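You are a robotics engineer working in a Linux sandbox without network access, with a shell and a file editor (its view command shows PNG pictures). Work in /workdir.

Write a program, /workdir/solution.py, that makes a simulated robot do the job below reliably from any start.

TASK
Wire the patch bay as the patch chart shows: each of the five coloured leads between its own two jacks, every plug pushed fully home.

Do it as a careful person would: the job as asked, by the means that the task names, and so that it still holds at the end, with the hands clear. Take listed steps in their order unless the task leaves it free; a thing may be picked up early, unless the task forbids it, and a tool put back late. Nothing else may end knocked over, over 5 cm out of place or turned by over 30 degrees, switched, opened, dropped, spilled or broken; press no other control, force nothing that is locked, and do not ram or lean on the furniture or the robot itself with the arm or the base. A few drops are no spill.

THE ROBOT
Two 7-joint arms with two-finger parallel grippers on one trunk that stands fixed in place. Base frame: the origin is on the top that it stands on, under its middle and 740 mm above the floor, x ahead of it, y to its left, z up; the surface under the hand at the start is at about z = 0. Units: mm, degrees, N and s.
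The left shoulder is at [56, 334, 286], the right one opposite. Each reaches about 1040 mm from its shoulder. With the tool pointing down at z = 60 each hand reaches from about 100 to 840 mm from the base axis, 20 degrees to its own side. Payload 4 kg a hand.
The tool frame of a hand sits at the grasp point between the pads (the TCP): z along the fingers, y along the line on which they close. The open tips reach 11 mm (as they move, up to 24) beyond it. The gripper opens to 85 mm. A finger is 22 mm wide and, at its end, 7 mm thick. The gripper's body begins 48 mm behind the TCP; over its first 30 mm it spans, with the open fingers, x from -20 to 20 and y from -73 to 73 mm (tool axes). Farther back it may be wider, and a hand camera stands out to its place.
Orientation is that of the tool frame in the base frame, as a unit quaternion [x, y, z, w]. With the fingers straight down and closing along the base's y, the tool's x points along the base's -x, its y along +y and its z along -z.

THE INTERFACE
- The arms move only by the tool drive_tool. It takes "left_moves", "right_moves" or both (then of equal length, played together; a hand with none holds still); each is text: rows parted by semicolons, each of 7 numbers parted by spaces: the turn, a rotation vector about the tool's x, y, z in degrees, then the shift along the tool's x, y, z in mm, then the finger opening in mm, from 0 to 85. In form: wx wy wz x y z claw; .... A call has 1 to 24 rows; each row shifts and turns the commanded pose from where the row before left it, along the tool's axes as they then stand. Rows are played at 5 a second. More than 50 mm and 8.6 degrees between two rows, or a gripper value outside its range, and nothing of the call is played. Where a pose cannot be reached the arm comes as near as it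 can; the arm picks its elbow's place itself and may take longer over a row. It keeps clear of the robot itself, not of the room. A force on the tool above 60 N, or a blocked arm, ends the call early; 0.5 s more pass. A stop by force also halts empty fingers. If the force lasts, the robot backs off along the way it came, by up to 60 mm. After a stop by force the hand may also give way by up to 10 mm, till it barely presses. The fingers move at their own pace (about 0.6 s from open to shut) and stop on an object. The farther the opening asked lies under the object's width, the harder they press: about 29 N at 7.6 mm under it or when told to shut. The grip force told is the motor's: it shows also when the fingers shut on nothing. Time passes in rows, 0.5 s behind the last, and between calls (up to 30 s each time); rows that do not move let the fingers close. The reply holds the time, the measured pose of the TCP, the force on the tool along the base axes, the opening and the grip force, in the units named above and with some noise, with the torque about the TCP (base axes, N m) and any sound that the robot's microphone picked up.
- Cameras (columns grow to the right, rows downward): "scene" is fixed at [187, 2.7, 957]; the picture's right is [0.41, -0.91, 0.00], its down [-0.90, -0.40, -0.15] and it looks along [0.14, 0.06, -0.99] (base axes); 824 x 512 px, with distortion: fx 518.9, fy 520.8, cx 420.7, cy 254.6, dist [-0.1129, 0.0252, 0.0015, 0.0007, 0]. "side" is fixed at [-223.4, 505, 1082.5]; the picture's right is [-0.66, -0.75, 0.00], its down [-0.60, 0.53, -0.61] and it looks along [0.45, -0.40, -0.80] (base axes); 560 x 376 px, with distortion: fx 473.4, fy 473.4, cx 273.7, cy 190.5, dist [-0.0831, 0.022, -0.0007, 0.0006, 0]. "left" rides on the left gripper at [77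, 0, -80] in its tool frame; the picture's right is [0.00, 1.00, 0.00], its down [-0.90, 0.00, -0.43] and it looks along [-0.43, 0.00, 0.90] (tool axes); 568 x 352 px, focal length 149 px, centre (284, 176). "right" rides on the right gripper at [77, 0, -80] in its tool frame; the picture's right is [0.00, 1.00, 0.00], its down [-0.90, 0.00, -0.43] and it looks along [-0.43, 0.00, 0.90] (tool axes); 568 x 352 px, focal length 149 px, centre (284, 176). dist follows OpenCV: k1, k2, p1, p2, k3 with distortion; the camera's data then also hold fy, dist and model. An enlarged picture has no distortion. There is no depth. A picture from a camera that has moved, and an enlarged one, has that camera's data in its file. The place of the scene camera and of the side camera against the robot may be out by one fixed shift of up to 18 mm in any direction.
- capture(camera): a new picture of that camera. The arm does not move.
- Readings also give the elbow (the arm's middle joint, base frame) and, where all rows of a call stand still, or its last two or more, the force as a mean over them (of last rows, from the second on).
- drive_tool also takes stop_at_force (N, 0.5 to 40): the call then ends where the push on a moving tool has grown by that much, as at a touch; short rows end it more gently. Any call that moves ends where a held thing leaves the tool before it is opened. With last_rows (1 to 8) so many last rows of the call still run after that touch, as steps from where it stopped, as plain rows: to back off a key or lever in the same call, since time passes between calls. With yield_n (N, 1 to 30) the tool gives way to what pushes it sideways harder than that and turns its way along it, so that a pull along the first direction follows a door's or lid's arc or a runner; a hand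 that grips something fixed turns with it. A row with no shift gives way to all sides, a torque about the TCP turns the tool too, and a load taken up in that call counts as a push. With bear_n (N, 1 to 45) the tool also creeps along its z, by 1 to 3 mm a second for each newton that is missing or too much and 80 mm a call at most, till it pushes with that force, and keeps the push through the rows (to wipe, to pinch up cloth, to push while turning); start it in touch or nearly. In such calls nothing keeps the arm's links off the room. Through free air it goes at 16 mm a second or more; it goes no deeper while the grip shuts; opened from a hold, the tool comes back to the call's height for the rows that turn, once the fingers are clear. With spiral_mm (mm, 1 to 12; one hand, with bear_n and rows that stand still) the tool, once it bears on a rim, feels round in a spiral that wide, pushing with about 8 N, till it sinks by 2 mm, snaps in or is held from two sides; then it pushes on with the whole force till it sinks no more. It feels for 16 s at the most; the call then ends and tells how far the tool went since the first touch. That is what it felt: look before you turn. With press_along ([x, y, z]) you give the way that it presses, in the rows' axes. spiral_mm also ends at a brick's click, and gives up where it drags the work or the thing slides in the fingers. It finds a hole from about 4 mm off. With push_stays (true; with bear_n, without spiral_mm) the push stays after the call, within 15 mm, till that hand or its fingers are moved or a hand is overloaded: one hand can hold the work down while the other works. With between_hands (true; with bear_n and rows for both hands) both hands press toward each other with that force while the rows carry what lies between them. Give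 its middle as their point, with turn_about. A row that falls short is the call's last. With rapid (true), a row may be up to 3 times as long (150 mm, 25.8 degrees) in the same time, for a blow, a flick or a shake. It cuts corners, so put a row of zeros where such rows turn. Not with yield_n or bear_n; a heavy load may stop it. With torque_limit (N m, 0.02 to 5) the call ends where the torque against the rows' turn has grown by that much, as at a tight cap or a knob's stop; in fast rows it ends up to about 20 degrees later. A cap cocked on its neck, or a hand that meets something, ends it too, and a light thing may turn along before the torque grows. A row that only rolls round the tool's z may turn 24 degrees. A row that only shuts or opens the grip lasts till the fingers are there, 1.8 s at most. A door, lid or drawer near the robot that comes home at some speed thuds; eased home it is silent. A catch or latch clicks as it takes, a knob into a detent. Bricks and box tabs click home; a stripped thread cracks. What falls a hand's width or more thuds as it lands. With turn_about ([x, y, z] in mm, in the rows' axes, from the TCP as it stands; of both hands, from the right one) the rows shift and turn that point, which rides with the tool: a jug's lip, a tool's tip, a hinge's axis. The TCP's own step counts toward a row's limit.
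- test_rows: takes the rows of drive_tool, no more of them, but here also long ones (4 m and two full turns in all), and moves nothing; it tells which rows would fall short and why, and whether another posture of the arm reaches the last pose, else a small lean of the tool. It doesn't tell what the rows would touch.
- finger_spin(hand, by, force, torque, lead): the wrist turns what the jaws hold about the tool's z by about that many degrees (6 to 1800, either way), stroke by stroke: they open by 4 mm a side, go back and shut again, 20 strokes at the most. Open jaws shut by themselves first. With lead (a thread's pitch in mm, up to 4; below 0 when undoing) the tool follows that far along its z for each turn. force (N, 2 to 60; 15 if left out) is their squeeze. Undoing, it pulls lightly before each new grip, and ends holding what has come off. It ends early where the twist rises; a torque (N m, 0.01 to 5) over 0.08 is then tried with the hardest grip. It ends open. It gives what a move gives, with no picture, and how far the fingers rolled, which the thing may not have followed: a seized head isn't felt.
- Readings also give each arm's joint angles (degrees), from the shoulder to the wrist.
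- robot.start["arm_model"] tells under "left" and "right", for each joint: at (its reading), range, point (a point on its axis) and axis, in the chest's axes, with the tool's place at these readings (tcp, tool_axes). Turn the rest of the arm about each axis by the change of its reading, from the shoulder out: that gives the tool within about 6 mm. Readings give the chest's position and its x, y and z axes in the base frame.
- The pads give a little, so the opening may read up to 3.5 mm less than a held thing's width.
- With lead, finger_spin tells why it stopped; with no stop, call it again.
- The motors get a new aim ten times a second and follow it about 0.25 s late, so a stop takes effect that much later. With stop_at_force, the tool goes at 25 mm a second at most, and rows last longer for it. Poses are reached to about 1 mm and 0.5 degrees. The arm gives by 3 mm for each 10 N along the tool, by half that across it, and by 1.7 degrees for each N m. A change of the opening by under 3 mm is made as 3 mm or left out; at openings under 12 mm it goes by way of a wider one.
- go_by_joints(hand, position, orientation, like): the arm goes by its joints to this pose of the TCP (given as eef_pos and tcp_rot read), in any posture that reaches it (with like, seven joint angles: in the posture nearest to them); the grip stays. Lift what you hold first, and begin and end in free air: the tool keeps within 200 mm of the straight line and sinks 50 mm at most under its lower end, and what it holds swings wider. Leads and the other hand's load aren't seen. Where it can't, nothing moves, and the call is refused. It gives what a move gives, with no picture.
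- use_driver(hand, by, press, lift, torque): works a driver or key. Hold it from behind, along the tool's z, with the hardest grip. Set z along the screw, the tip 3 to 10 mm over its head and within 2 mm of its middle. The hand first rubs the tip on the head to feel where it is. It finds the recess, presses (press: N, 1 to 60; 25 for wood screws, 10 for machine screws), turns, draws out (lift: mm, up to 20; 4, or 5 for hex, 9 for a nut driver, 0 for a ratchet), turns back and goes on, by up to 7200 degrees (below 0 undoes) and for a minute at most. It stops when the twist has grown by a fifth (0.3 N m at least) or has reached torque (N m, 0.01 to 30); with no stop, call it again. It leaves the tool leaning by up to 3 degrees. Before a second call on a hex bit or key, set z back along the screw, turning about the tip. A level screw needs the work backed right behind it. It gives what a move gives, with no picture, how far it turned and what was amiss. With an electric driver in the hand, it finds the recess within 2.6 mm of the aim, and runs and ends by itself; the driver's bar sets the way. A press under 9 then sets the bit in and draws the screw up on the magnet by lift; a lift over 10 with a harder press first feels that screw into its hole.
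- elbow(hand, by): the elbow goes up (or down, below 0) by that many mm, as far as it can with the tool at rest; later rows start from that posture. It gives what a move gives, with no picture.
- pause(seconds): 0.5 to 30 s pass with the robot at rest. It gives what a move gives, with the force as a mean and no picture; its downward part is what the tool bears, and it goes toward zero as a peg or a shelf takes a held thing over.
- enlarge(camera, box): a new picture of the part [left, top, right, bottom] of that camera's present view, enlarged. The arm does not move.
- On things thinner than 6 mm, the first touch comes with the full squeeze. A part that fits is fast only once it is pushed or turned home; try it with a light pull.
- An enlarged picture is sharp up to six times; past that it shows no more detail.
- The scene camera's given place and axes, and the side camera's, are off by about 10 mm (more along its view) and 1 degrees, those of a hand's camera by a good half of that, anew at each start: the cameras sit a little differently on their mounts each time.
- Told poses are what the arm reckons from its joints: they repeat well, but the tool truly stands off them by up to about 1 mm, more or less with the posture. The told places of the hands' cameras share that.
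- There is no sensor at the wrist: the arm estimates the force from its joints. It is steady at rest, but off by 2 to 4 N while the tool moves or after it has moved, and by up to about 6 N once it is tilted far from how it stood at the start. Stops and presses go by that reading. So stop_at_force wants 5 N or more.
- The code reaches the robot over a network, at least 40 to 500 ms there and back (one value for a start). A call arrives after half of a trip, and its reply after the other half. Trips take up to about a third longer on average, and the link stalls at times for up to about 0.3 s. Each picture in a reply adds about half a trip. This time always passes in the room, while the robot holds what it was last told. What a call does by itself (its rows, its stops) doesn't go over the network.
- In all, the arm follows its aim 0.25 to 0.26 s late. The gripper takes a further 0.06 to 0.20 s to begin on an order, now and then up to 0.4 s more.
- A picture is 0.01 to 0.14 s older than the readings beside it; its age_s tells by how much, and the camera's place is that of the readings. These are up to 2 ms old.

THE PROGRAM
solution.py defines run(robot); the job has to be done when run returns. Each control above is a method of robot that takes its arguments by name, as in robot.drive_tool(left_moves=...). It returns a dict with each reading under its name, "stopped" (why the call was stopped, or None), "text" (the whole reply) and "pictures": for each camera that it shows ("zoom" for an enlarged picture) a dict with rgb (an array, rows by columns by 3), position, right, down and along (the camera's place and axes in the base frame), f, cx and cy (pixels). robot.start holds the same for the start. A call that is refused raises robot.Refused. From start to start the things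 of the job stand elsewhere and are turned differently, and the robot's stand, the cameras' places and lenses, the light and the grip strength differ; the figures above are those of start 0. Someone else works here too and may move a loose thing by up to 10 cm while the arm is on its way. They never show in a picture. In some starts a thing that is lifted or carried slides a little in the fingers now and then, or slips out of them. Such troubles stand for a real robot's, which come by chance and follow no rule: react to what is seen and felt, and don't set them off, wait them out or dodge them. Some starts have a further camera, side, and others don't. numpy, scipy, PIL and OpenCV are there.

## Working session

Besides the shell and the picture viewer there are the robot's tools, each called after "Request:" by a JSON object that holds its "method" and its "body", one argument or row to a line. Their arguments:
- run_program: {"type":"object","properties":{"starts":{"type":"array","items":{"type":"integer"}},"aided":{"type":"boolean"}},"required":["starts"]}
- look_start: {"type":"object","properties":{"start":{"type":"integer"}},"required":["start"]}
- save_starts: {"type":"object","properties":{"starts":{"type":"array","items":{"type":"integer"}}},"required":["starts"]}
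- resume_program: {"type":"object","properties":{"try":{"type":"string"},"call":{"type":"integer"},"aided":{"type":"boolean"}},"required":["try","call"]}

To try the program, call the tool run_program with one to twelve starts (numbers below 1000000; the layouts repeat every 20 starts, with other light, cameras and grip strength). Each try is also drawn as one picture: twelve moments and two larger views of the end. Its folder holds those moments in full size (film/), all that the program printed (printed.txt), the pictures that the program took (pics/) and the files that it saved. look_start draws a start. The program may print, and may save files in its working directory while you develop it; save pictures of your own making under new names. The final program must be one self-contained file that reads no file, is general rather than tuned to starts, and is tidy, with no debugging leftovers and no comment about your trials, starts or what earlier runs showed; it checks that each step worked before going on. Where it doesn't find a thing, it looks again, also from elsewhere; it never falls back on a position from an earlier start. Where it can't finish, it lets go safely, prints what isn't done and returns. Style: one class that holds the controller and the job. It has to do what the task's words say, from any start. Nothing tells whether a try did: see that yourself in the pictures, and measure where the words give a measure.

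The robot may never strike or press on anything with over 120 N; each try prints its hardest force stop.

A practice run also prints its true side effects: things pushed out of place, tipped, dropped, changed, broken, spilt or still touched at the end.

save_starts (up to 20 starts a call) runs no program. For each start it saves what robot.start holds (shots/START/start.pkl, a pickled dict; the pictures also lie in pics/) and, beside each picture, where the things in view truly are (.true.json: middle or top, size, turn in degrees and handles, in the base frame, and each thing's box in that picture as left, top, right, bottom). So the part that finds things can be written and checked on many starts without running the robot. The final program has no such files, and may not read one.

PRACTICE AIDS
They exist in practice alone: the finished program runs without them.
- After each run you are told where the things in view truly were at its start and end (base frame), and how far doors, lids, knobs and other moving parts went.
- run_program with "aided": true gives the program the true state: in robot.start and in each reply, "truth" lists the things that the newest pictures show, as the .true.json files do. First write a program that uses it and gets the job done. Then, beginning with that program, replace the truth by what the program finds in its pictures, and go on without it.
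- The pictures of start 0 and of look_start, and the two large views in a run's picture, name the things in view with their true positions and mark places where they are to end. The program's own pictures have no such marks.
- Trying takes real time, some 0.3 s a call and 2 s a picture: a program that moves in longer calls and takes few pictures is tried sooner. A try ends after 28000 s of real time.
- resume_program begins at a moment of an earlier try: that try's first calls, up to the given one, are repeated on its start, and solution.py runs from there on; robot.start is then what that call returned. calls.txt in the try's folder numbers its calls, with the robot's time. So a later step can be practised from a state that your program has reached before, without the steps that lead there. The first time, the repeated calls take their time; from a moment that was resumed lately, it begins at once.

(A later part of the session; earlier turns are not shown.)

```bash
cd /workdir && cat src/e_plugs.py src/f_plan.py
```

```text
    # ------------------------------------------------------------ the plugs

    @staticmethod
    def tint_map(picture, colour):
        """For each pixel, how much it has a lead's colour and how dark it is."""
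        red, blue, light = log_hue(cv2.GaussianBlur(picture["rgb"], (0, 0), 0.7), picture["cast"])
        usual = np.percentile(light, 60)
        hue = np.array(HUES[colour])
        if colour == "white":
            tint = ramp(np.hypot(red - hue[0], blue - hue[1]), 0.24, 0.1) * ramp(light, usual - 0.45, usual - 0.1)
        else:
            along = (red * hue[0] + blue * hue[1]) / np.hypot(*hue)
            tint = ramp(along / np.hypot(*hue), 0.4, 0.68) * ramp(along / (np.hypot(red, blue) + 1e-6), 0.8, 0.92)
        return np.dstack([tint, ramp(light, usual - 0.25, usual - 0.8)]).astype(np.float32)

    @staticmethod
    def plug_score(picture, tints, plugs):
        """How well each of a batch of plug poses fits a picture: about 1 for a true one, 0 for none."""
        middle, axis = plugs[:, :3], pin_way(plugs)
        sight = unit(middle - picture["position"])
        across = unit(np.cross(axis, sight) + 1e-9)
        away, lengthwise = np.cross(across, axis), np.cross(sight, across)
        facing = np.sign(np.sum(axis * sight, 1))[:, None]
        frame = np.stack([axis, across, -facing * away, lengthwise], 1)

        def outline(margins):
            sides = [(t, s * (BARREL_RADIUS + m), 0, 0) for t in (-15, -9, -3, 3, 9, 15) for s in (-1, 1) for m in margins]
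            ends = [(t * BARREL_HALF, s * 5.0, t * 4.9, t * m) for t in (-1, 1) for s in (-1, 1) for m in margins]
            return sides + 2 * ends

        def mean_at(spots):
            return sample(picture, tints, middle[:, None] + np.array(spots, float) @ frame).mean(1)

        inside, outside = mean_at(outline((-0.6, -2.0, -5.0))), mean_at(outline((0.6, 2.0, 4.5)))
        boot, pin = (mean_at([(t * end, 0, 0, 0) for t in (21, 23, 25)]) for end in (-1, 1))
        return inside[:, 0] - outside[:, 0] + 0.2 * (boot[:, 1] - pin[:, 1])

    @staticmethod
    def edge_map(picture, blur):
        """For each pixel, the products of the colour gradients: xx, xy and yy."""
        image = cv2.GaussianBlur(np.sqrt(picture["rgb"].astype(np.float32) + 8), (0, 0), blur)
        gx, gy = (cv2.Scharr(image, -1, *order) * (blur / 32) for order in ((1, 0), (0, 1)))
        return np.dstack([(gx * gx).sum(2), (gx * gy).sum(2), (gy * gy).sum(2)])

    @staticmethod
    def edge_score(picture, edges, plugs):
        """How strong the edges are along the outline of each of a batch of plug poses."""
        middle, axis = plugs[:, None, :3], pin_way(plugs)[:, None]
        t, aside, off, weights = OUTLINE.T
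        centres = middle + t[:, None] * axis
        sight = unit(centres - picture["position"])
        across = unit(np.cross(axis, sight) + 1e-9)
        away = np.cross(across, axis)
        side = np.where(OUTLINE_KIND == 1, -np.sign(t * np.sum(axis * sight, -1)), -1.0)
        points = centres + aside[:, None] * across + (side * off)[..., None] * away
        tangents = np.where(OUTLINE_KIND[:, None] == 0, axis, unit(
            off[:, None] * across - (side * aside)[..., None] * away))
        x, y = np.moveaxis(unit(project(picture, points + tangents) - project(picture, points) + 1e-9), -1, 0)
        xx, xy, yy = np.moveaxis(sample(picture, edges, points, cv2.INTER_CUBIC), -1, 0)
        normal = np.sqrt(np.maximum(y * y * xx - 2 * x * y * xy + x * x * yy, 0))
        along = np.sqrt(np.maximum(x * x * xx + 2 * x * y * xy + y * y * yy, 0))
        return np.log1p(np.maximum(normal - 0.7 * along, 0) / 0.25) @ weights / weights.sum()

    def floor_under(self, points):
        return BAY_TOP * np.all(np.abs(self.in_bay(points)[..., :2]) < BAY_HALF, -1)

    def barrel_rays(self, picture, tints):
        """Rays from the camera to the blobs of a colour that are as thick as a barrel."""
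        barrel = picture["f"] * 2 * BARREL_RADIUS / picture["position"][2]
        blobs = cv2.GaussianBlur(tints[..., 0], (0, 0), barrel / 2.2) - cv2.GaussianBlur(tints[..., 0], (0, 0), 2 * barrel)
        size = int(1.5 * barrel) | 1
        rows, cols = np.nonzero((blobs == cv2.dilate(blobs, np.ones((size, size)))) & (blobs > 0.27))
        best = np.argsort(-blobs[rows, cols])[:12]
        rays = ray_of(picture, np.column_stack([cols[best], rows[best]]))
        return rays[rays[:, 2] < -0.2]

    def plug_scorer(self, pictures, colour):
        """A function that scores plug poses in these pictures: by colour, or by blurred or sharp edges too."""
        tints = [self.tint_map(picture, colour) for picture in pictures]
        for picture in pictures:
            if "edges" not in picture:
                picture["edges"] = [self.edge_map(picture, blur) for blur in (2.2, 1.0)]

        def score(plugs, sharpness=None):
            fits = [self.plug_score(picture, tint, plugs) for picture, tint in zip(pictures, tints)]
            fit = (np.mean(fits, 0) + np.min(fits, 0)) / 2
            if sharpness is None:
                return fit
            edges = [self.edge_score(picture, picture["edges"][sharpness], plugs) for picture in pictures]
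            return np.mean(edges, 0) + (1.0, 0.4)[sharpness] * fit

        return score, tints

    def find_plugs(self, pictures, colour):
        """The plugs of a colour that a pair of pictures shows, each with its score, the plainest first."""
        fit_of, tints = self.plug_scorer(pictures, colour)

        def score(plugs, sharpness=None):
            ends = plugs[:, None, :3] + pin_way(plugs)[:, None] * np.array([-BARREL_HALF, BARREL_HALF, 45.0])[:, None]
            sunk = np.maximum([4.0, 4.0, 0.0] + self.floor_under(ends) * [1, 1, 0] - ends[..., 2], 0).max(1)
            return fit_of(plugs, sharpness) - 0.02 * sunk

        def polish(start):
            rough, _ = self.search(lambda plugs: score(plugs, 0), start, [1.5, 1.5, 2.5, 4, 9], rounds=6, count=100)
            return self.search(lambda plugs: score(plugs, 1), rough, [0.5, 0.5, 1, 1, 3], rounds=9, count=100)

        heights, headings, rises = (x.ravel() for x in np.meshgrid(
            np.r_[7.0, 14:130:8], np.arange(0, 360, 20.0), [0, -30, 30, -60, -85]))
        found = []
        for picture, tint in zip(pictures, tints):
            origin = picture["position"]
            for ray in self.barrel_rays(picture, tint):
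                if any(np.linalg.norm(np.cross(plug[:3] - origin, ray)) < 12 for plug, _, _ in found):
                    continue
                trials = np.column_stack([origin + np.outer((heights - origin[2]) / ray[2], ray), headings, rises])
                scores = score(trials) - 0.001 * np.abs(rises)
                if scores.max() < 0.3:
                    continue
                plug, fit = self.search(score, trials[np.argmax(scores)], [3, 3, 3, 8, 10], rounds=6, count=100)
                if fit < 0.5 or self.chart_distance(plug[:3]) < 5:
                    continue
                turns = (0, 180) if plug[2] > 18 else (180 * np.argmax(score(plug + np.outer([0, 180], [0, 0, 0, 1, 0]))),)
                tilts = (0, -25, -50, -75) if plug[2] > 18 else (0,)
                plug, edges = max((polish(np.r_[plug[:3], plug[3] + turn, tilt]) for turn in turns for tilt in tilts),
                                  key=lambda pair: pair[1])
                if all(np.linalg.norm(plug[:3] - other[:3]) > 11 for other, _, _ in found):
                    found.append((plug, fit_of(plug[None])[0], edges))
        return sorted(found, key=lambda each: -each[1])

    def open_jacks(self, colour):
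        return [jack for jack in self.wiring[colour] if jack not in self.seated]

    def loose_plugs(self, pictures, colour):
        """The plugs of a colour that show plainly in a pair of pictures and are not seated."""
        homes = [self.on_bay(JACKS[jack]) + UP * BARREL_HALF for jack in self.wiring[colour] if jack in self.seated]
        plugs = [plug for plug, fit in self.find_plugs(pictures, colour)
                 if fit > 0.66 and all(np.linalg.norm(plug[:3] - home) > 14 for home in homes)]
        for plug in plugs:
            rest = self.floor_under(plug[:3]) + BARREL_RADIUS
            if plug[2] < rest + 2.5 and abs(plug[4]) < 6:
                plug[2], plug[4] = rest, 0.0
        return plugs[:len(self.open_jacks(colour))]

    def take_pair(self, hand, route, target, radius):
        """Pictures of a target from each of two stances, or None if the hand doesn't get there."""
        pictures = []
        for stance in route:
            if not self.move(hand, [stance]):
                return None
            pictures.append(self.photograph(hand, target, radius))
        return pictures

    def note_plugs(self, pictures, colours):
        """Brings what is known of the loose plugs of these colours up to date from a pair of pictures."""
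        def in_view(plug):
            pixels = np.array([project(picture, plug[:3]) / picture["rgb"].shape[1::-1] for picture in pictures])
            return np.all((pixels > 0.08) & (pixels < 0.92))

        for colour in colours:
            seen = self.loose_plugs(pictures, colour)
            unseen = [old for old in self.loose[colour]
                      if not in_view(old) and all(np.linalg.norm(old[:3] - new[:3]) > 15 for new in seen)]
            self.loose[colour] = (seen + unseen)[:len(self.open_jacks(colour))]
            self.desk += [plug[:2] for plug in seen if plug[2] < 10]

    def survey(self, target, radius=190.0, distance=360.0):
        """Looks down on a spot of the desk and notes the bay and the loose plugs; False if no hand can."""
        for hand in (self.active, HANDS[self.active == "left"]):
            if hand != self.active and not (self.choose(self.views_of(hand, target, distance)) and self.use(hand)):
                break
            plan = self.choose(self.views_of(hand, target, distance, sweep=90.0))
            pictures = plan and self.begin(plan) and self.take_pair(hand, plan["route"], target, radius)
            if pictures:
                self.track_bay(pictures[1])
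                self.note_plugs(pictures, [colour for colour in self.wiring if self.open_jacks(colour)])
                return True
        return False

    def search_desk(self, colours, near, enough=2):
        """Surveys spot after spot, beginning near a place, until the loose plugs of these colours are known."""
        spots = self.on_bay(np.array([[x, y, -BAY_TOP] for x, y in (
            (225, -40), (-225, -40), (40, 130), (0, -150), (0, 0), (-190, 110), (230, 110), (-180, -170), (180, -170),
            (380, -30), (-380, -30), (0, -280))], float))
        order = np.arange(len(spots)) * 1000.0 if near is None else np.linalg.norm(spots - near, axis=1)
        for spot in spots[np.argsort(order)]:
            if all(len(self.loose[colour]) >= min(enough, len(self.open_jacks(colour))) for colour in colours):
                return
            self.survey(spot)

    def measure_hold(self, hand, colour, hold):
        """How the plug sits in the fingers now, or None if it doesn't show there."""
        place, axes = self.tool(hand)
        picture = self.photograph(hand, place + np.array([held_point(hold, t) for t in (-26, 46)]) @ axes.T, 14.0)
        tints = self.tint_map(picture, colour)

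        def score(holds):
            way = hold_way(holds) @ axes.T
            plugs = np.column_stack([place + held_point(holds) @ axes.T, heading_of(way), np.degrees(np.arcsin(way[:, 2]))])
            return self.plug_score(picture, tints, plugs)

        found, fit = self.search(score, hold, [3, 3, 6])
        self.last_hold = (found, fit)
        return hold if fit > 0.5 else None

    # ------------------------------------------------------------ grasps

    @staticmethod
    def hold_for(angle, depth, ahead):
        """The hold with the plug's axis this deep in the pads and its barrel this far ahead of the contact."""
        way = hold_way(np.array([0.0, 0.0, angle]))[::2]
        down = np.sign(angle) * np.array([-way[1], way[0]])
        line = (abs(down[0]) * PAD_HALF + down[1] * PAD_END - depth) * down + np.outer(np.arange(-40, 40, 0.1), way)
        on_pad = line[(np.abs(line[:, 0]) <= PAD_HALF) & (line[:, 1] <= PAD_END)]
        return np.r_[on_pad.mean(0) + ahead * way, angle]

    @staticmethod
    def grasp_stance(plug, hold, roll):
        """The stance that takes a plug in a hold, rolled about the plug's axis from right above it."""
        way, held = pin_way(plug), hold_way(hold)
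        across = np.cross(UP, level(plug[3]))
        down = np.cos(np.radians(roll)) * np.cross(across, way) + np.sin(np.radians(roll)) * across
        held_down = np.sign(hold[2]) * np.array([-held[2], 0, held[0]])
        axes = np.column_stack([way, down, np.cross(way, down)]) @ np.array([held, held_down, np.cross(held, held_down)])
        return stance_of(plug[:3] - axes @ held_point(hold), axes)

    def grasps(self, hand, plug, angles, ahead, least_depth):
        """The grasps of a plug that have room, each as deep as the surface under the plug allows."""
        tips = np.array([[x, y, PAD_END] for x in (-PAD_HALF, PAD_HALF) for y in (-GAP / 2 - 7, GAP / 2 + 7)])
        others = [other for plugs in self.loose.values() for other in plugs if np.linalg.norm(other[:3] - plug[:3]) > 10]
        rolls = np.arange(-180.0, 180.0, 15.0) if abs(plug[4]) > 35 else np.arange(-24.0, 25.0, 6.0)
        found = []
        for angle in angles:
            for roll in rolls:
                for depth in np.arange(7.0, least_depth - 0.1, -0.5):
                    hold = self.hold_for(angle, depth, ahead)
                    stance = self.grasp_stance(plug, hold, roll)
                    corners = stance[:3] + tips @ axes_of(stance).T
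                    if np.all(corners[:, 2] > self.floor_under(corners) + 0.7):
                        break
                else:
                    continue
                axes = axes_of(stance)
                room = self.hand_clearance(hand, stance[:3], axes)
                if axes[2, 2] > -0.3 or abs(stance[4]) > 45 or room < 0.5:
                    continue
                balls = stance[:3] + HAND_BALLS[:, :3] @ axes.T
                crowd = min([(to_segment(balls, *(other[:3] + pin_way(other) * t for t in (BOOT_END, PIN_TIP - 5)))
                              - HAND_BALLS[:, 3]).min() - BARREL_RADIUS for other in others], default=20.0)
                cost = 1.5 * ramp(room, 8, 0) + 2 * ramp(crowd, 3, -5) + max(6 - depth, 0) / 2 + abs(stance[4]) / 30
                found.append({"stance": stance, "hold": hold, "roll": roll, "cost": cost})
        return found

    def approach(self, hand, stance):
        """The stances from the two for a last look at a plug down to its grasp; None if there is no room."""
        for rise in (0.0, 30.0, 60.0):
            looks = side_steps(shifted(stance, rise * UP - (95 + rise) * axes_of(stance)[:, 2]), 50.0)
            route = [*looks, shifted(stance, (40 + rise) * UP), stance]
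            if self.route_clearance(hand, looks) > 8 and self.route_clearance(hand, route) >= 0:
                return route
        return None

    def insertions(self, hand, jack, hold):
        """The ways to stand a held plug in a jack that leave the hand room: its stance at home, and a cost."""
        tip, home = held_point(hold, PIN_TIP), self.on_bay(JACKS[jack]) - UP * (PIN_TIP - BARREL_HALF)
        stances = np.array([stance_with(tip, home, heading, -hold[2]) for heading in self.bay[2] + np.arange(0, 360, 15)])
        room = self.hand_clearance(hand, stances[:, :3], axes_of(stances))
        return [{"stance": stance, "cost": 2 * ramp(free, 7, 0)} for stance, free in zip(stances, room) if free >= 0]

    @staticmethod
    def over(home):
        """The stance in which a plug is carried right over the jack that it is home in at this one."""
        return shifted(home, UP * (PIN_TIP - BARREL_HALF + CARRY_TIP))

    @staticmethod
    def windings(stance, heading):
        """A stance once for each sensible way of turning to it from a heading."""
        turns = [turn for turn in wrap(stance[3] - heading) + np.array([-360, 0, 360]) if abs(turn) < 240]
        return [np.r_[stance[:3], heading + turn, stance[4:]] for turn in turns]

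    def keep_reachable(self, hand, choices):
        return [choice for choice, can in zip(choices, self.reachable(hand, [c["stance"] for c in choices])) if can]

    def picks(self, hand, colour):
        """Options that take one of a lead's loose plugs to one of its open jacks."""
        options = []
        for angle, angle_cost in ((45.0, 0.0), (35.0, 0.5), (55.0, 0.5)):
            usual = self.hold_for(angle, 6.0, 5.0)
            homes = {jack: self.keep_reachable(hand, self.insertions(hand, jack, usual)) for jack in self.open_jacks(colour)}
            for plug in self.loose[colour]:
                grasps = self.keep_reachable(hand, self.grasps(hand, plug, [angle], 5.0, 3.5))
                rest = [other for other in self.loose[colour] if other is not plug]
                for grasp in sorted(grasps, key=lambda g: g["cost"])[:2 if abs(plug[4]) <= 35 else 6]:
                    down = self.approach(hand, grasp["stance"])
                    for jack in homes if down else ():
                        drag = sum(np.linalg.norm(other[:2] - self.on_bay(JACKS[jack])[:2]) for other in rest) / 100
                        options += [
                            {"hand": hand, "plug": plug, "grasp": grasp, "ahead": 5.0, "jack": jack,
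                             "route": [*down, raised(down[-1], 170.0), self.over(home), home],
                             "cost": angle_cost + grasp["cost"] + way["cost"] + drag + abs(home[3] - down[-1][3]) / 120}
                            for way in homes[jack] for home in self.windings(way["stance"], down[-1][3])]
        return options

    def resting_places(self, colour, plug):
        """Flat poses near a plug, on open desk and within its cord's reach, from which it is easily taken."""
        ends = [other[:3] for other in self.loose[colour] if other is not plug]
        ends += [self.on_bay(JACKS[jack]) for jack in self.wiring[colour] if jack in self.seated]
        spots = np.r_[plug[:2], BARREL_RADIUS] + grid((200, 200), 25).reshape(-1, 3)
        poses = np.array([[*spot, plug[3] + turn, 0] for spot in spots for turn in np.arange(-150, 181, 30.0)])
        lengths = poses[:, None, :3] + pin_way(poses)[:, None] * np.array([-60.0, -20.0, 20.0, 55.0])[:, None]
        known = np.vstack([*self.desk, [0, 0], self.chart[:2], self.on_bay(grid(BAY_HALF, 67).reshape(-1, 3))[:, :2]])
        desk = cv2.convexHull(known.astype(np.float32))
        good = np.array([cv2.pointPolygonTest(desk, tuple(pose[:2]), True) > -10 for pose in poses])
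        good &= np.minimum(self.room_distance(lengths), self.body_distance(self.active, lengths)).min(1) > 25
        for other in (other for plugs in self.loose.values() for other in plugs if other is not plug):
            good &= to_segment(lengths, *(other[:3] + pin_way(other) * t for t in (BOOT_END, PIN_TIP))).min(1) > 35
        cost = np.linalg.norm(poses[:, :2] - plug[:2], axis=1) / 80 + np.abs(poses[:, 3] - plug[3]) / 90
        for end in ends:
            slack = end - lengths[:, 0]
            good &= np.linalg.norm(slack, axis=1) < 200
            cost += ramp(np.sum(unit(slack) * pin_way(poses), 1), -0.2, 0.8)
        stances = np.array([self.grasp_stance(pose, self.hold_for(45.0, 6.0, 5.0), 0.0) for pose in poses[good]])
        easy = np.zeros(len(stances), bool)
        for hand in HANDS if len(stances) else ():
            free = np.flatnonzero(self.hand_clearance(hand, stances[:, :3], axes_of(stances)) > 18)
            easy[free] |= self.reachable(hand, stances[free])
        return sorted(zip(poses[good][easy], cost[good][easy]), key=lambda pair: pair[1])[:25]

    def shifts(self, hand, colour):
        """Options that lay one of a lead's loose plugs down where it can be taken for its jack."""
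        options = []
        for plug in self.loose[colour]:
            places = self.resting_places(colour, plug)
            angles = [sign * angle for sign in (1, -1) for angle in (45.0, 70.0, 90.0, 110.0, 135.0)]
            grasps = self.keep_reachable(hand, self.grasps(hand, plug, angles, 0.0, 2.0))
            for grasp in sorted(grasps, key=lambda g: g["cost"] + abs(abs(g["hold"][2]) - 90) / 90)[:8]:
                down = self.approach(hand, grasp["stance"])
                for place, cost in places if down else ():
                    roll = grasp["roll"] if abs(plug[4]) <= 35 else 0.0
                    laid = self.windings(self.grasp_stance(place + [0, 0, 2, 0, 0], grasp["hold"], roll), down[-1][3])
                    height = down[-1][2] + (25 if plug[2] < 30 and self.same_side(plug, place) else 110)
                    options += [{"hand": hand, "plug": plug, "grasp": grasp, "ahead": 0.0, "jack": None, "place": place,
                                 "route": [*down, raised(down[-1], height), raised(end, height), end],
                                 "cost": grasp["cost"] + cost + abs(abs(grasp["hold"][2]) - 90) / 90} for end in laid]
        return options

    def same_side(self, plug, place):
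        """Whether a plug can go from one pose to another without being lifted over the bay."""
        poses = np.linspace(plug, place, 10)[2:]
        lengths = poses[:, None, :3] + pin_way(poses)[:, None] * np.array([BOOT_END, 0.0, PIN_TIP])[:, None]
        return self.room_distance(lengths).min() > 4
```

```bash
cd /workdir && cat src/g_job.py src/z_dev.py dev.py
```

```text
    # ------------------------------------------------------------ handling

    def use(self, hand):
        """Makes this the hand at work, with its camera calibrated."""
        self.take_turn(hand)
        return hand in self.mounts or self.calibrate(hand)

    def holds_plug(self, hand):
        return 9.0 < self.readings[hand + "_opening"] < 17.0

    def pin_tip(self, hand, hold):
        place, axes = self.tool(hand)
        return place + axes @ held_point(hold, PIN_TIP)

    def take(self, plan, colour):
        """Looks at a plan's plug from close by and grasps it; the grasp, or None with the hand empty."""
        hand, route, planned = plan["hand"], plan["route"], plan["grasp"]
        if self.openings[hand] != GAP:
            self.set_fingers(hand, GAP)
        pictures = self.begin(plan) and self.take_pair(hand, route[:2], plan["plug"][:3], 65.0)
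        if not pictures:
            return None
        self.note_plugs(pictures, [colour])
        near = [plug for plug in self.loose[colour] if np.linalg.norm(plug[:3] - plan["plug"][:3]) < 15]
        grasps = self.grasps(hand, near[0], [planned["hold"][2]], plan["ahead"], 3.5 if plan["ahead"] else 2.0) if near else []
        for grasp in grasps:
            grasp["stance"][3] = route[3][3] + wrap(grasp["stance"][3] - route[3][3])
        grasps = [grasp for grasp in grasps if np.linalg.norm(grasp["stance"][3:] - route[3][3:]) < 22]
        if not grasps:
            return None
        grasp = min(grasps, key=lambda g: g["cost"])
        stance = grasp["stance"]
        if (self.move(hand, [stance + route[2] - route[3], shifted(stance, 18 * UP)])
                and self.move(hand, [stance], step=5.0, stop_at_force=10)):
            self.set_fingers(hand, 0.0)
            if self.holds_plug(hand):
                self.loose[colour] = [plug for plug in self.loose[colour] if plug is not near[0]]
                return grasp
        self.let_go(hand)
        return None

    def let_go(self, hand):
        """Opens the fingers and draws the hand back along them and up."""
        self.set_fingers(hand, GAP)
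        here = self.stance(hand)
        back = shifted(here, 12 * UP - 45 * axes_of(here)[:, 2])
        route = [back] if self.route_clearance(hand, [shifted(here, 3 * UP), back]) >= 0 else []
        self.move(hand, [*route, raised([here, *route][-1], 170.0)], step=25.0)

    def line_up(self, hand, colour, jack, hold):
        """Measures the held plug and the jack and stands the one upright over the other.

        Gives the hold and the stance in which the plug will be home, or None if that can't be done.
        """
        for _ in range(4):
            hold = self.measure_hold(hand, colour, hold) if self.holds_plug(hand) else None
            if hold is None:
                return None
            picture = self.photograph(hand, self.on_bay(JACKS[jack]), 85.0)
            if not (self.track_bay(picture) or self.track_bay(self.photograph(hand, self.on_bay(JACKS), 150.0))):
                return None
            here = self.stance(hand)
            ways = [(home, way["cost"] + abs(home[3] - here[3]) / 25) for way in self.insertions(hand, jack, hold)
                    for home in self.windings(way["stance"], here[3])]
            ways = [(home, cost) for home, cost in ways if self.route_clearance(hand, [here, self.over(home)]) >= 0]
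            if not ways:
                return None
            strains = self.follow(hand, np.tile(self.posture(hand), (len(ways), 1)),
                                  [in_rows([here, self.over(home), home]) for home, _ in ways])
            if not np.isfinite(strains).any():
                return None
            home = ways[np.argmin(strains + [cost for _, cost in ways])][0]
            change = self.over(home) - here
            if np.linalg.norm(change[:2]) < 25 and np.linalg.norm(change[3:]) < 9:
                return hold, shifted(home, self.jack_place(picture, jack) - self.on_bay(JACKS[jack]))
            self.move(hand, [self.over(home)], step=30.0)
        return None

    def enter(self, hand, hold, home, offsets):
        """Feels for the jack's mouth at these offsets; the stance for home once the pin is in, or None."""
        pin = PIN_TIP - BARREL_HALF
        for offset in offsets:
            aim = shifted(home, turned(home[3]) @ np.r_[offset, 0])
            if not self.move(hand, [shifted(aim, UP * (pin + 5))], step=25.0) or not self.holds_plug(hand):
                return None
            self.move(hand, [shifted(aim, UP * (pin - 8))], step=2.5, stop_at_force=7)
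            if self.pin_tip(hand, hold)[2] < BAY_TOP - 4.5:
                return aim
            self.move(hand, [shifted(self.stance(hand), 8 * UP)])
        return None

    def push_home(self, hand, hold, home):
        """Pushes the pin down its jack and eases off; whether the plug went home."""
        self.snapped = False
        self.move(hand, [shifted(home, -7 * UP)], step=4.0, stop_at_force=22)
        short = self.stance(hand)[2] - home[2]
        push = self.readings[hand + "_contact_force"][2]
        if not self.snapped and push < 24:
            self.move(hand, [shifted(self.stance(hand), -4 * UP)], step=2.0, stop_at_force=12)
            short = self.stance(hand)[2] - home[2]
            push = self.readings[hand + "_contact_force"][2]
        self.last_push = (self.snapped, short, push)
        self.move(hand, [shifted(self.stance(hand), UP * 0.18 * max(push, 0))])
        return self.snapped or (short < 1.5 and push > 20)

    def plug_in(self, hand, colour, jack, hold):
        """Puts the held plug into a jack; False if it is still in the hand, or lost."""
        for offsets in ([(0, 0), (3, 0), (-3, 0)], [(0, 0), (0, 2.5), (0, -2.5), (5.5, 0), (-5.5, 0)],
                        [(2.5, 2.5), (-2.5, -2.5), (2.5, -2.5), (-2.5, 2.5), (8, 0), (-8, 0)]):
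            lined_up = self.line_up(hand, colour, jack, hold)
            if not lined_up:
                return False
            hold, home = lined_up
            aim = self.enter(hand, hold, home, offsets)
            if aim is not None and self.push_home(hand, hold, aim):
                self.seated[jack] = colour
                self.let_go(hand)
                return True
            self.move(hand, [raised(self.stance(hand), self.over(home)[2])], step=15.0)
        return False

    def lay_down(self, hand, colour, hold):
        """Lays a held plug on open desk beside the bay."""
        if self.holds_plug(hand):
            place, axes = self.tool(hand)
            here = self.stance(hand)
            plug = np.r_[place + axes @ held_point(hold), here[3], 0]
            ends = [end for pose, _ in self.resting_places(colour, plug)
                    for end in self.windings(self.grasp_stance(pose + [0, 0, 2, 0, 0], hold, 0.0), here[3])]
            routes = [[here, raised(end, here[2]), end] for end in ends]
            routes = [route for route in routes if self.route_clearance(hand, route) >= 0]
            if routes:
                strains = self.follow(hand, np.tile(self.posture(hand), (len(routes), 1)), [in_rows(r) for r in routes])
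                if np.isfinite(strains).any():
                    route = routes[np.argmin(strains + 0.1 * np.arange(len(routes)))]
                    self.move(hand, [route[1], shifted(route[2], 35 * UP)], step=30.0)
            self.move(hand, [shifted(self.stance(hand), -UP * (self.stance(hand)[2] - 10))], step=5.0, stop_at_force=7)
        self.let_go(hand)

    def best_plan(self, options_for, colour):
        """The cheapest plan of either hand, with that hand at work; or None."""
        plan = self.choose(options_for(self.active, colour))
        other = HANDS[self.active == "left"]
        if plan and plan["cost"] < 4.5:
            return plan
        rival = self.choose(options_for(other, colour))
        if rival and (not plan or rival["cost"] < plan["cost"] - 1.0) and self.use(other):
            return self.choose(options_for(other, colour))
        return plan if self.active != other else None

    def place_one(self, colour):
        """One try at getting one more of a lead's plugs into its jack."""
        if not self.loose[colour]:
            self.search_desk([colour], self.on_bay(JACKS[self.wiring[colour]].mean(0)), 1)
        plan = self.best_plan(self.picks, colour) or self.best_plan(self.shifts, colour)
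        if not plan:
            self.loose[colour] = []
            return
        hand, route = plan["hand"], plan["route"]
        grasp = self.take(plan, colour)
        if not grasp:
            if not self.loose[colour]:
                self.survey(plan["plug"][:3] * [1, 1, 0])
            return
        lift = np.r_[grasp["stance"][:2], route[4][2], grasp["stance"][3:]]
        carried = self.move(hand, [shifted(grasp["stance"], 20 * UP)], step=10.0) and self.move(hand, [lift, route[5]], step=30.0)
        if plan["jack"] is None and carried:
            self.move(hand, [route[6]], step=5.0, stop_at_force=7)
            self.let_go(hand)
            spot = plan["place"][:3]
        elif plan["jack"] is not None and self.plug_in(hand, colour, plan["jack"], grasp["hold"]):
            spot = self.loose[colour][0][:3] if self.loose[colour] else plan["plug"][:3]
            jack = self.on_bay(JACKS[plan["jack"]])
            spot = jack + (spot - jack) * min(0.8, 170 / np.linalg.norm(spot - jack))
        else:
            spot = self.tool(hand)[0]
            self.lay_down(hand, colour, grasp["hold"])
        if self.open_jacks(colour):
            self.loose[colour] = []
            self.survey(spot * [1, 1, 0])

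    # ------------------------------------------------------------ the job

    def find_things(self):
        """Finds the bay and the chart in the first pictures."""
        pictures = list(self.robot.start["pictures"].values())
        found = [self.find_bay(picture, (380, 170), (260, 440)) for picture in pictures]
        self.bay = np.median([bay for bay, share in found if share > 0.5], 0)
        self.chart, _ = self.find_chart(pictures)

    def read_wiring(self):
        """Reads the chart from close by, from another side if it doesn't read plainly."""
        hand = self.active
        for turn in (0, 30, -30, 15, -15):
            middle = self.on_chart(self.chart[None], np.zeros((1, 2)))[0, 0]
            options = self.views_of(hand, middle, 300.0, (25.0, 45.0))
            for option in options:
                option["cost"] = abs(wrap(option["route"][0][3] - self.chart[2] - 90 - turn)) / 20
            plan = self.choose([option for option in options if option["cost"] < 3])
            if plan and self.begin(plan):
                picture = self.photograph(hand, middle, 190.0)
                chart, plainness = self.find_chart([picture])
                if plainness > 0.75:
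                    self.chart = chart
                    self.wiring = self.read_chart(picture)
                    if self.wiring:
                        return True
        return False

    def run(self):
        self.find_things()
        if not (self.use("right") or self.use("left")) or not self.read_wiring():
            print("Not done: the bay or the chart could not be made out.")
            return
        self.search_desk(list(self.wiring), None)
        for colour in sorted(self.wiring, key=lambda colour: np.abs(JACKS[self.wiring[colour], 0]).sum()):
            for _ in range(8):
                if self.open_jacks(colour):
                    self.place_one(colour)
        self.park(self.active)
        print("seated", self.seated)


import pickle, time, functools, traceback
np.set_printoptions(precision=1, suppress=True, linewidth=200)


class Proxy:
    def __init__(self, robot):
        self._r = robot; self.start = robot.start; self.Refused = robot.Refused; self.n = 0; self.zooms = 0; self.truth = None; self.t = 0
    def __getattr__(self, name):
        def call(**kw):
            self.n += 1
            r = getattr(self._r, name)(**kw)
            self.t = r.get("t", self.t); self.truth = r.get("truth", self.truth)
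            if name == "enlarge": self.zooms += 1
            if r.get("stopped") and "stop_at_force" not in kw: print("    !! call", self.n, r["stopped"])
            if "heard" in r["text"] and "snap" not in r["text"]: print("    !! call", self.n, r["text"][r["text"].index("heard"):][:60])
            return r
        return call


class Dev(PatchBayJob):
    pics = []
    STATE = "openings parked active casts print_map mounts bay chart wiring seated loose desk".split()
    def say(self, *a): print(f"[{self.robot.n} t{self.robot.t:.0f} r{time.time()-self.t0:.0f}]", *a, flush=True)
    def true_plugs(self, colour):
        return [t for t in self.robot.truth or [] if t["name"] == colour + " plug"]
    def photograph(self, hand, points, radius):
        p = super().photograph(hand, points, radius)
        self.pics.append(dict(p, rgb=None, zoom=self.robot.zooms, call=self.robot.n, hand=hand, tool=self.tool(hand), truth=self.robot.truth, bay=self.bay.copy(), tag=getattr(self, "tag", None)))
        self.tag = None
        return p
    def calibrate(self, hand):
        ok = super().calibrate(hand); self.say("calib", hand, ok, np.round(self.mounts.get(hand, 0), 2).tolist(), self.bay); return ok
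    def survey(self, target, *a):
        ok = super().survey(target, *a)
        self.say("survey", self.active, self.in_bay(target)[:2], ok, " ".join(k[0] + str(np.r_[self.in_bay(p[:3]) + UP * BAY_TOP, wrap(p[3] - self.bay[2]), p[4]].round().astype(int).tolist()).replace(" ", "") for k, v in self.loose.items() for p in v)); return ok
    def place_one(self, colour):
        self.states[self.robot.n] = pickle.dumps({k: getattr(self, k) for k in self.STATE})
        self.say("PLACE", colour); super().place_one(colour)
    def take(self, plan, colour):
        self.say(" take", plan["hand"], "jack", plan["jack"], "cost %.1f" % plan["cost"], "hold", plan["grasp"]["hold"], "roll", plan["grasp"]["roll"], "head %.0f>%.0f" % (plan["route"][3][3], plan["route"][-1][3]), "swing" * (plan["swing"] is not None), plan.get("place", ""))
        g = super().take(plan, colour)
        self.say("  got" if g else "  TAKE FAILED", g and g["hold"], self.readings[plan["hand"] + "_opening"], self.loose[colour] if not g else ""); return g
    def measure_hold(self, hand, colour, hold):
        self.tag = ("hold", colour, hold); h = super().measure_hold(hand, colour, hold)
        place, axes = self.tool(hand); tr = ""
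        for t in self.true_plugs(colour):
            c = (np.array(t["centre"]) - place) @ axes
            if np.linalg.norm(c) < 60: tr = ("true centre", c, "tilt", t.get("tilt"), "slant %.0f" % self.stance(hand)[5])
        self.say("  hold", *self.last_hold, "centre", held_point(self.last_hold[0], 10), *tr, "F", self.readings[hand + "_contact_force"]); return h
    def line_up(self, hand, colour, jack, hold):
        r = super().line_up(hand, colour, jack, hold); self.say("  lined up" if r else "  LINE UP FAILED", self.bay, self.last_quality); return r
    def enter(self, hand, hold, home, offsets):
        r = super().enter(hand, hold, home, offsets)
        self.say("  enter", "MISSED" if r is None else ((r - home)[:3] @ turned(home[3]))[:2], self.readings[hand + "_contact_force"]); return r
    def push_home(self, hand, hold, home):
        r = super().push_home(hand, hold, home); self.say("  push", r, np.array(self.last_push), self.readings[hand + "_contact_force"]); return r
    def lay_down(self, *a): self.say("  LAY DOWN"); super().lay_down(*a)


def run(robot):
    J = Dev(Proxy(robot)); J.t0 = time.time(); J.pics = []; J.states = {}
    try:
        J.run()
    except Exception:
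        traceback.print_exc(); print(traceback.format_exc())
    pickle.dump({"pics": J.pics, "states": J.states}, open("log.pkl", "wb"))
import pickle,json,glob,time,sys,types,os
src=''.join(open(f).read() for f in sorted(glob.glob('/workdir/src/[a-y]_*.py')))
exec(compile(src,'solution','exec'))
from PIL import Image
def load(p):
    d=json.load(open(p+'.json')); d={k:(np.array(v) if isinstance(v,list) else v) for k,v in d.items()}
    d['rgb']=np.array(Image.open(p+'.png').convert('RGB')); return d
def truth(i):
    th={}
    for f in sorted(glob.glob(f'/workdir/shots/{i}/pics/*.true.json')):
        for t in json.load(open(f))['things']: th[(t['name'],tuple(t['centre']))]=t
    return list(th.values())
def job(i):
    s=pickle.load(open(f'/workdir/shots/{i%20}/start.pkl','rb')); return PatchBayJob(types.SimpleNamespace(start=s))
np.set_printoptions(precision=2,suppress=True,linewidth=160)
def runlog(name):
    d=glob.glob(f'/workdir/runs/{name}*')[0] if not os.path.isdir(f'/workdir/runs/{name}') else f'/workdir/runs/{name}'
    L=pickle.load(open(d+'/log.pkl','rb')); fs=sorted(glob.glob(d+'/pics/*_zoom.png'),key=lambda f:int(os.path.basename(f).split('_')[0]))
    for p in L['pics']: p['file']=fs[p['zoom']-1] if p['zoom']<=len(fs) else None
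    return L
def rgb(p):
    if p['rgb'] is None: p['rgb']=np.array(Image.open(p['file']).convert('RGB'))
    return p
def montage(ims,cols,w=480,labels=None,out='/workdir/v/a.png'):
    h=int(w*352/568); T=[]
    for k,im in enumerate(ims):
        c=cv2.resize(np.ascontiguousarray(im[...,::-1]),(w,h),interpolation=cv2.INTER_AREA if w<568 else cv2.INTER_CUBIC)
        if labels: cv2.putText(c,str(labels[k]),(4,14),0,0.5,(0,255,255),1)
        T.append(c)
    while len(T)%cols: T.append(np.zeros_like(T[0]))
    cv2.imwrite(out,np.vstack([np.hstack(T[i:i+cols]) for i in range(0,len(T),cols)]))
def show(name,calls,cols=4,w=480):
    P=[p for p in runlog(name)['pics'] if p['call'] in calls and p['file']]
    montage([rgb(p)['rgb'] for p in P],cols,w,[p['call'] for p in P])
```

```bash
cd /workdir && cat t_hold.py; echo ------; cat t_pair.py; echo ------; cat t_plan.py; echo -----; ls runs; ls runs/010_start3 | head -20; ls runs/010_start3/pics | head; ls runs/010_start3/pics | wc -l
```

```text
from dev import *
J=job(3)
def plugs_of(holds,place,axes):
    way=hold_way(holds)@axes.T
    return np.column_stack([place+held_point(holds)@axes.T+holds[:,3:4]*axes[:,1],heading_of(way),np.degrees(np.arcsin(way[:,2]))])
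def draw(p,plug,im=None):
    im=p['rgb'].copy() if im is None else im
    a=pin_way(plug); s=unit(np.cross(a,plug[:3]-p['position']))
    for t,r in ((-28,3),(-18,7),(18,7),(48,2)):
        w=np.cross(a,s); ph=np.linspace(0,2*np.pi,30)[:,None]
        cv2.polylines(im,[np.int32(project(p,plug[:3]+t*a+r*(np.cos(ph)*s+np.sin(ph)*w))*16)],False,(255,0,255),1,cv2.LINE_AA,4)
    return im
if __name__=='__main__':
  for name in sys.argv[1:]:
    L=runlog(name); E=[]
    for p in L['pics']:
        if not p['tag']: continue
        rgb(p); place,axes=p['tool']; hold=np.r_[p['tag'][2],0]
        T=[t for t in p['truth'] if t['name']==p['tag'][1]+' plug' and np.linalg.norm(t['centre']-place)<60]
        if not T: continue
        t=T[0]; t0=time.time()
        tints=J.tint_map(p,p['tag'][1]); edges=[J.edge_map(p,b) for b in (2.5,1.1)]
        def sc(h,k,w): 
            pl=plugs_of(h,place,axes); return J.edge_score(p,edges[k],pl)+w*J.plug_score(p,tints,pl)
        R=[J.search(lambda h:sc(h,0,1.),hold+[0,0,d,0],[2,2,5,.5],6,120) for d in (-15,0,15,35)]
        R=[J.search(lambda h:sc(h,1,0.2),r[0],[1,1,3,.3],12,160) for r in R]
        h,f=max(R,key=lambda r:r[1])
        c=(t['centre']-place)@axes
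        print(p['call'],p['hand'][0],t['name'][0],'tilt',t['tilt'],'est %.1f'%(h[2]+stance_of(place,axes)[5]),'dcentre',held_point(h,10)+[0,h[3],0]-c,'y %.1f'%h[3],np.array([r[0][2] for r in R]),np.array([r[1] for r in R]),round(time.time()-t0,1))
------
from dev import *
def pairs(L):
    P=L['pics']
    for a,b in zip(P,P[1:]):
        d=b['tool'][0]-a['tool'][0]
        if b['call']-a['call']==2 and a['hand']==b['hand'] and 40<np.linalg.norm(d)<100 and np.abs(a['tool'][1]-b['tool'][1]).max()<.03 and a['cast'] is not None: yield a,b
def ctx(name,L):
    J=job(int(name.split('start')[1])); st=pickle.loads(list(L['states'].values())[0]); J.chart=st['chart']; J.wiring=st['wiring']; return J
if __name__=='__main__':
    name=sys.argv[1]; L=runlog(name); J=ctx(name,L); lo,hi=int(sys.argv[2]),int(sys.argv[3])
    for a,b in pairs(L):
        if not lo<=b['call']<=hi: continue
        J.bay=b['bay']; pics=[rgb(a),rgb(b)]; t0=time.time(); out=[]
        for k in (sys.argv[4:] or HUES):
            T=[t for t in b['truth'] if t['name']==k+' plug']
            for p,f,e in J.find_plugs(pics,k):
                c=p[:3]+10*pin_way(p); t=min(T,key=lambda t:np.linalg.norm(t['centre']-c),default=None)
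                if t and np.linalg.norm(t['centre']-c)<15: out.append(f"{k[0]} {f:.2f} {e:.2f} d{np.round(c-t['centre'],1).tolist()} rise {p[4]:.0f}/{t.get('tilt',0)-90}")
                else: out.append(f"{k[0].upper()}?? {f:.2f} {e:.2f} {J.in_bay(p[:3]).round().tolist()}")
        print(b['call'],b['hand'][0],'z%.0f'%b['position'][2],'%.1fs'%(time.time()-t0),' | '.join(out))
------
from dev import *
from t_col import plugs
B=pickle.load(open('bays.pkl','rb'))
def setup(i):
    J=job(i); J.bay=B[i]; c=[t for t in truth(i) if 'chart' in t['name']][0]; J.chart=np.r_[(np.array(c['centre'])-96.5*turned(c['yaw'])[:,1])[:2],c['yaw']]
    J.wiring={'green': [3, 8], 'blue': [2, 7], 'white': [1, 11], 'red': [0, 10], 'yellow': [5, 6]}
    for k,c,a in plugs(i): J.loose[k].append(np.r_[c[:2],7,heading_of(a),0]); J.desk.append(c[:2])
    return J
if __name__=='__main__':
  for i in map(int,sys.argv[1:]):
    J=setup(i); print('start',i)
    for k in J.wiring:
        both=list(J.loose[k])
        for p in both:
            J.loose[k]=[p]; line=f'  {k:7s}{J.in_bay(p[:3])[:2].round()} '; ok=False
            for h in HANDS:
                J.active=HANDS[h=='left']; t0=time.time(); o=J.picks(h,k); pl=J.choose(o); ok|=bool(pl)
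                line+=f" | {h[0]} n={len(o)} "+(f"c={pl['cost']:.1f} j{pl['jack']} th{pl['grasp']['hold'][2]:.0f} r{pl['grasp']['roll']:.0f} {pl['route'][3][3]:.0f}>{pl['route'][-1][3]:.0f}" if pl else '--')+f" {time.time()-t0:.1f}s"
            if not ok:
                for h in HANDS:
                    J.active=HANDS[h=='left']; t0=time.time(); o=J.shifts(h,k); pl=J.choose(o)
                    line+=f" | SHIFT {h[0]} n={len(o)} "+(f"c={pl['cost']:.1f} {pl['grasp']['hold']} r{pl['grasp']['roll']:.0f} to {J.in_bay(pl['place'][:3])[:2]} {pl['place'][3]-p[3]:.0f}" if pl else '--')+f" {time.time()-t0:.1f}s"
            print(line)
        J.loose[k]=[]; J.seated.update({j:k for j in J.wiring[k]})
-----
002_start2
003_start0
004_start0
005_start0
006_start0
007_start0
008_start0
008_start1
008_start2
008_start3
009_start0
009_start3
010_start0
010_start3
calls.txt
film
film.png
log.pkl
pics
printed.txt
solution.py
000_left.json
000_left.png
000_right.json
000_right.png
000_scene.json
000_scene.png
000_side.json
000_side.png
004_zoom.json
004_zoom.png
400
```

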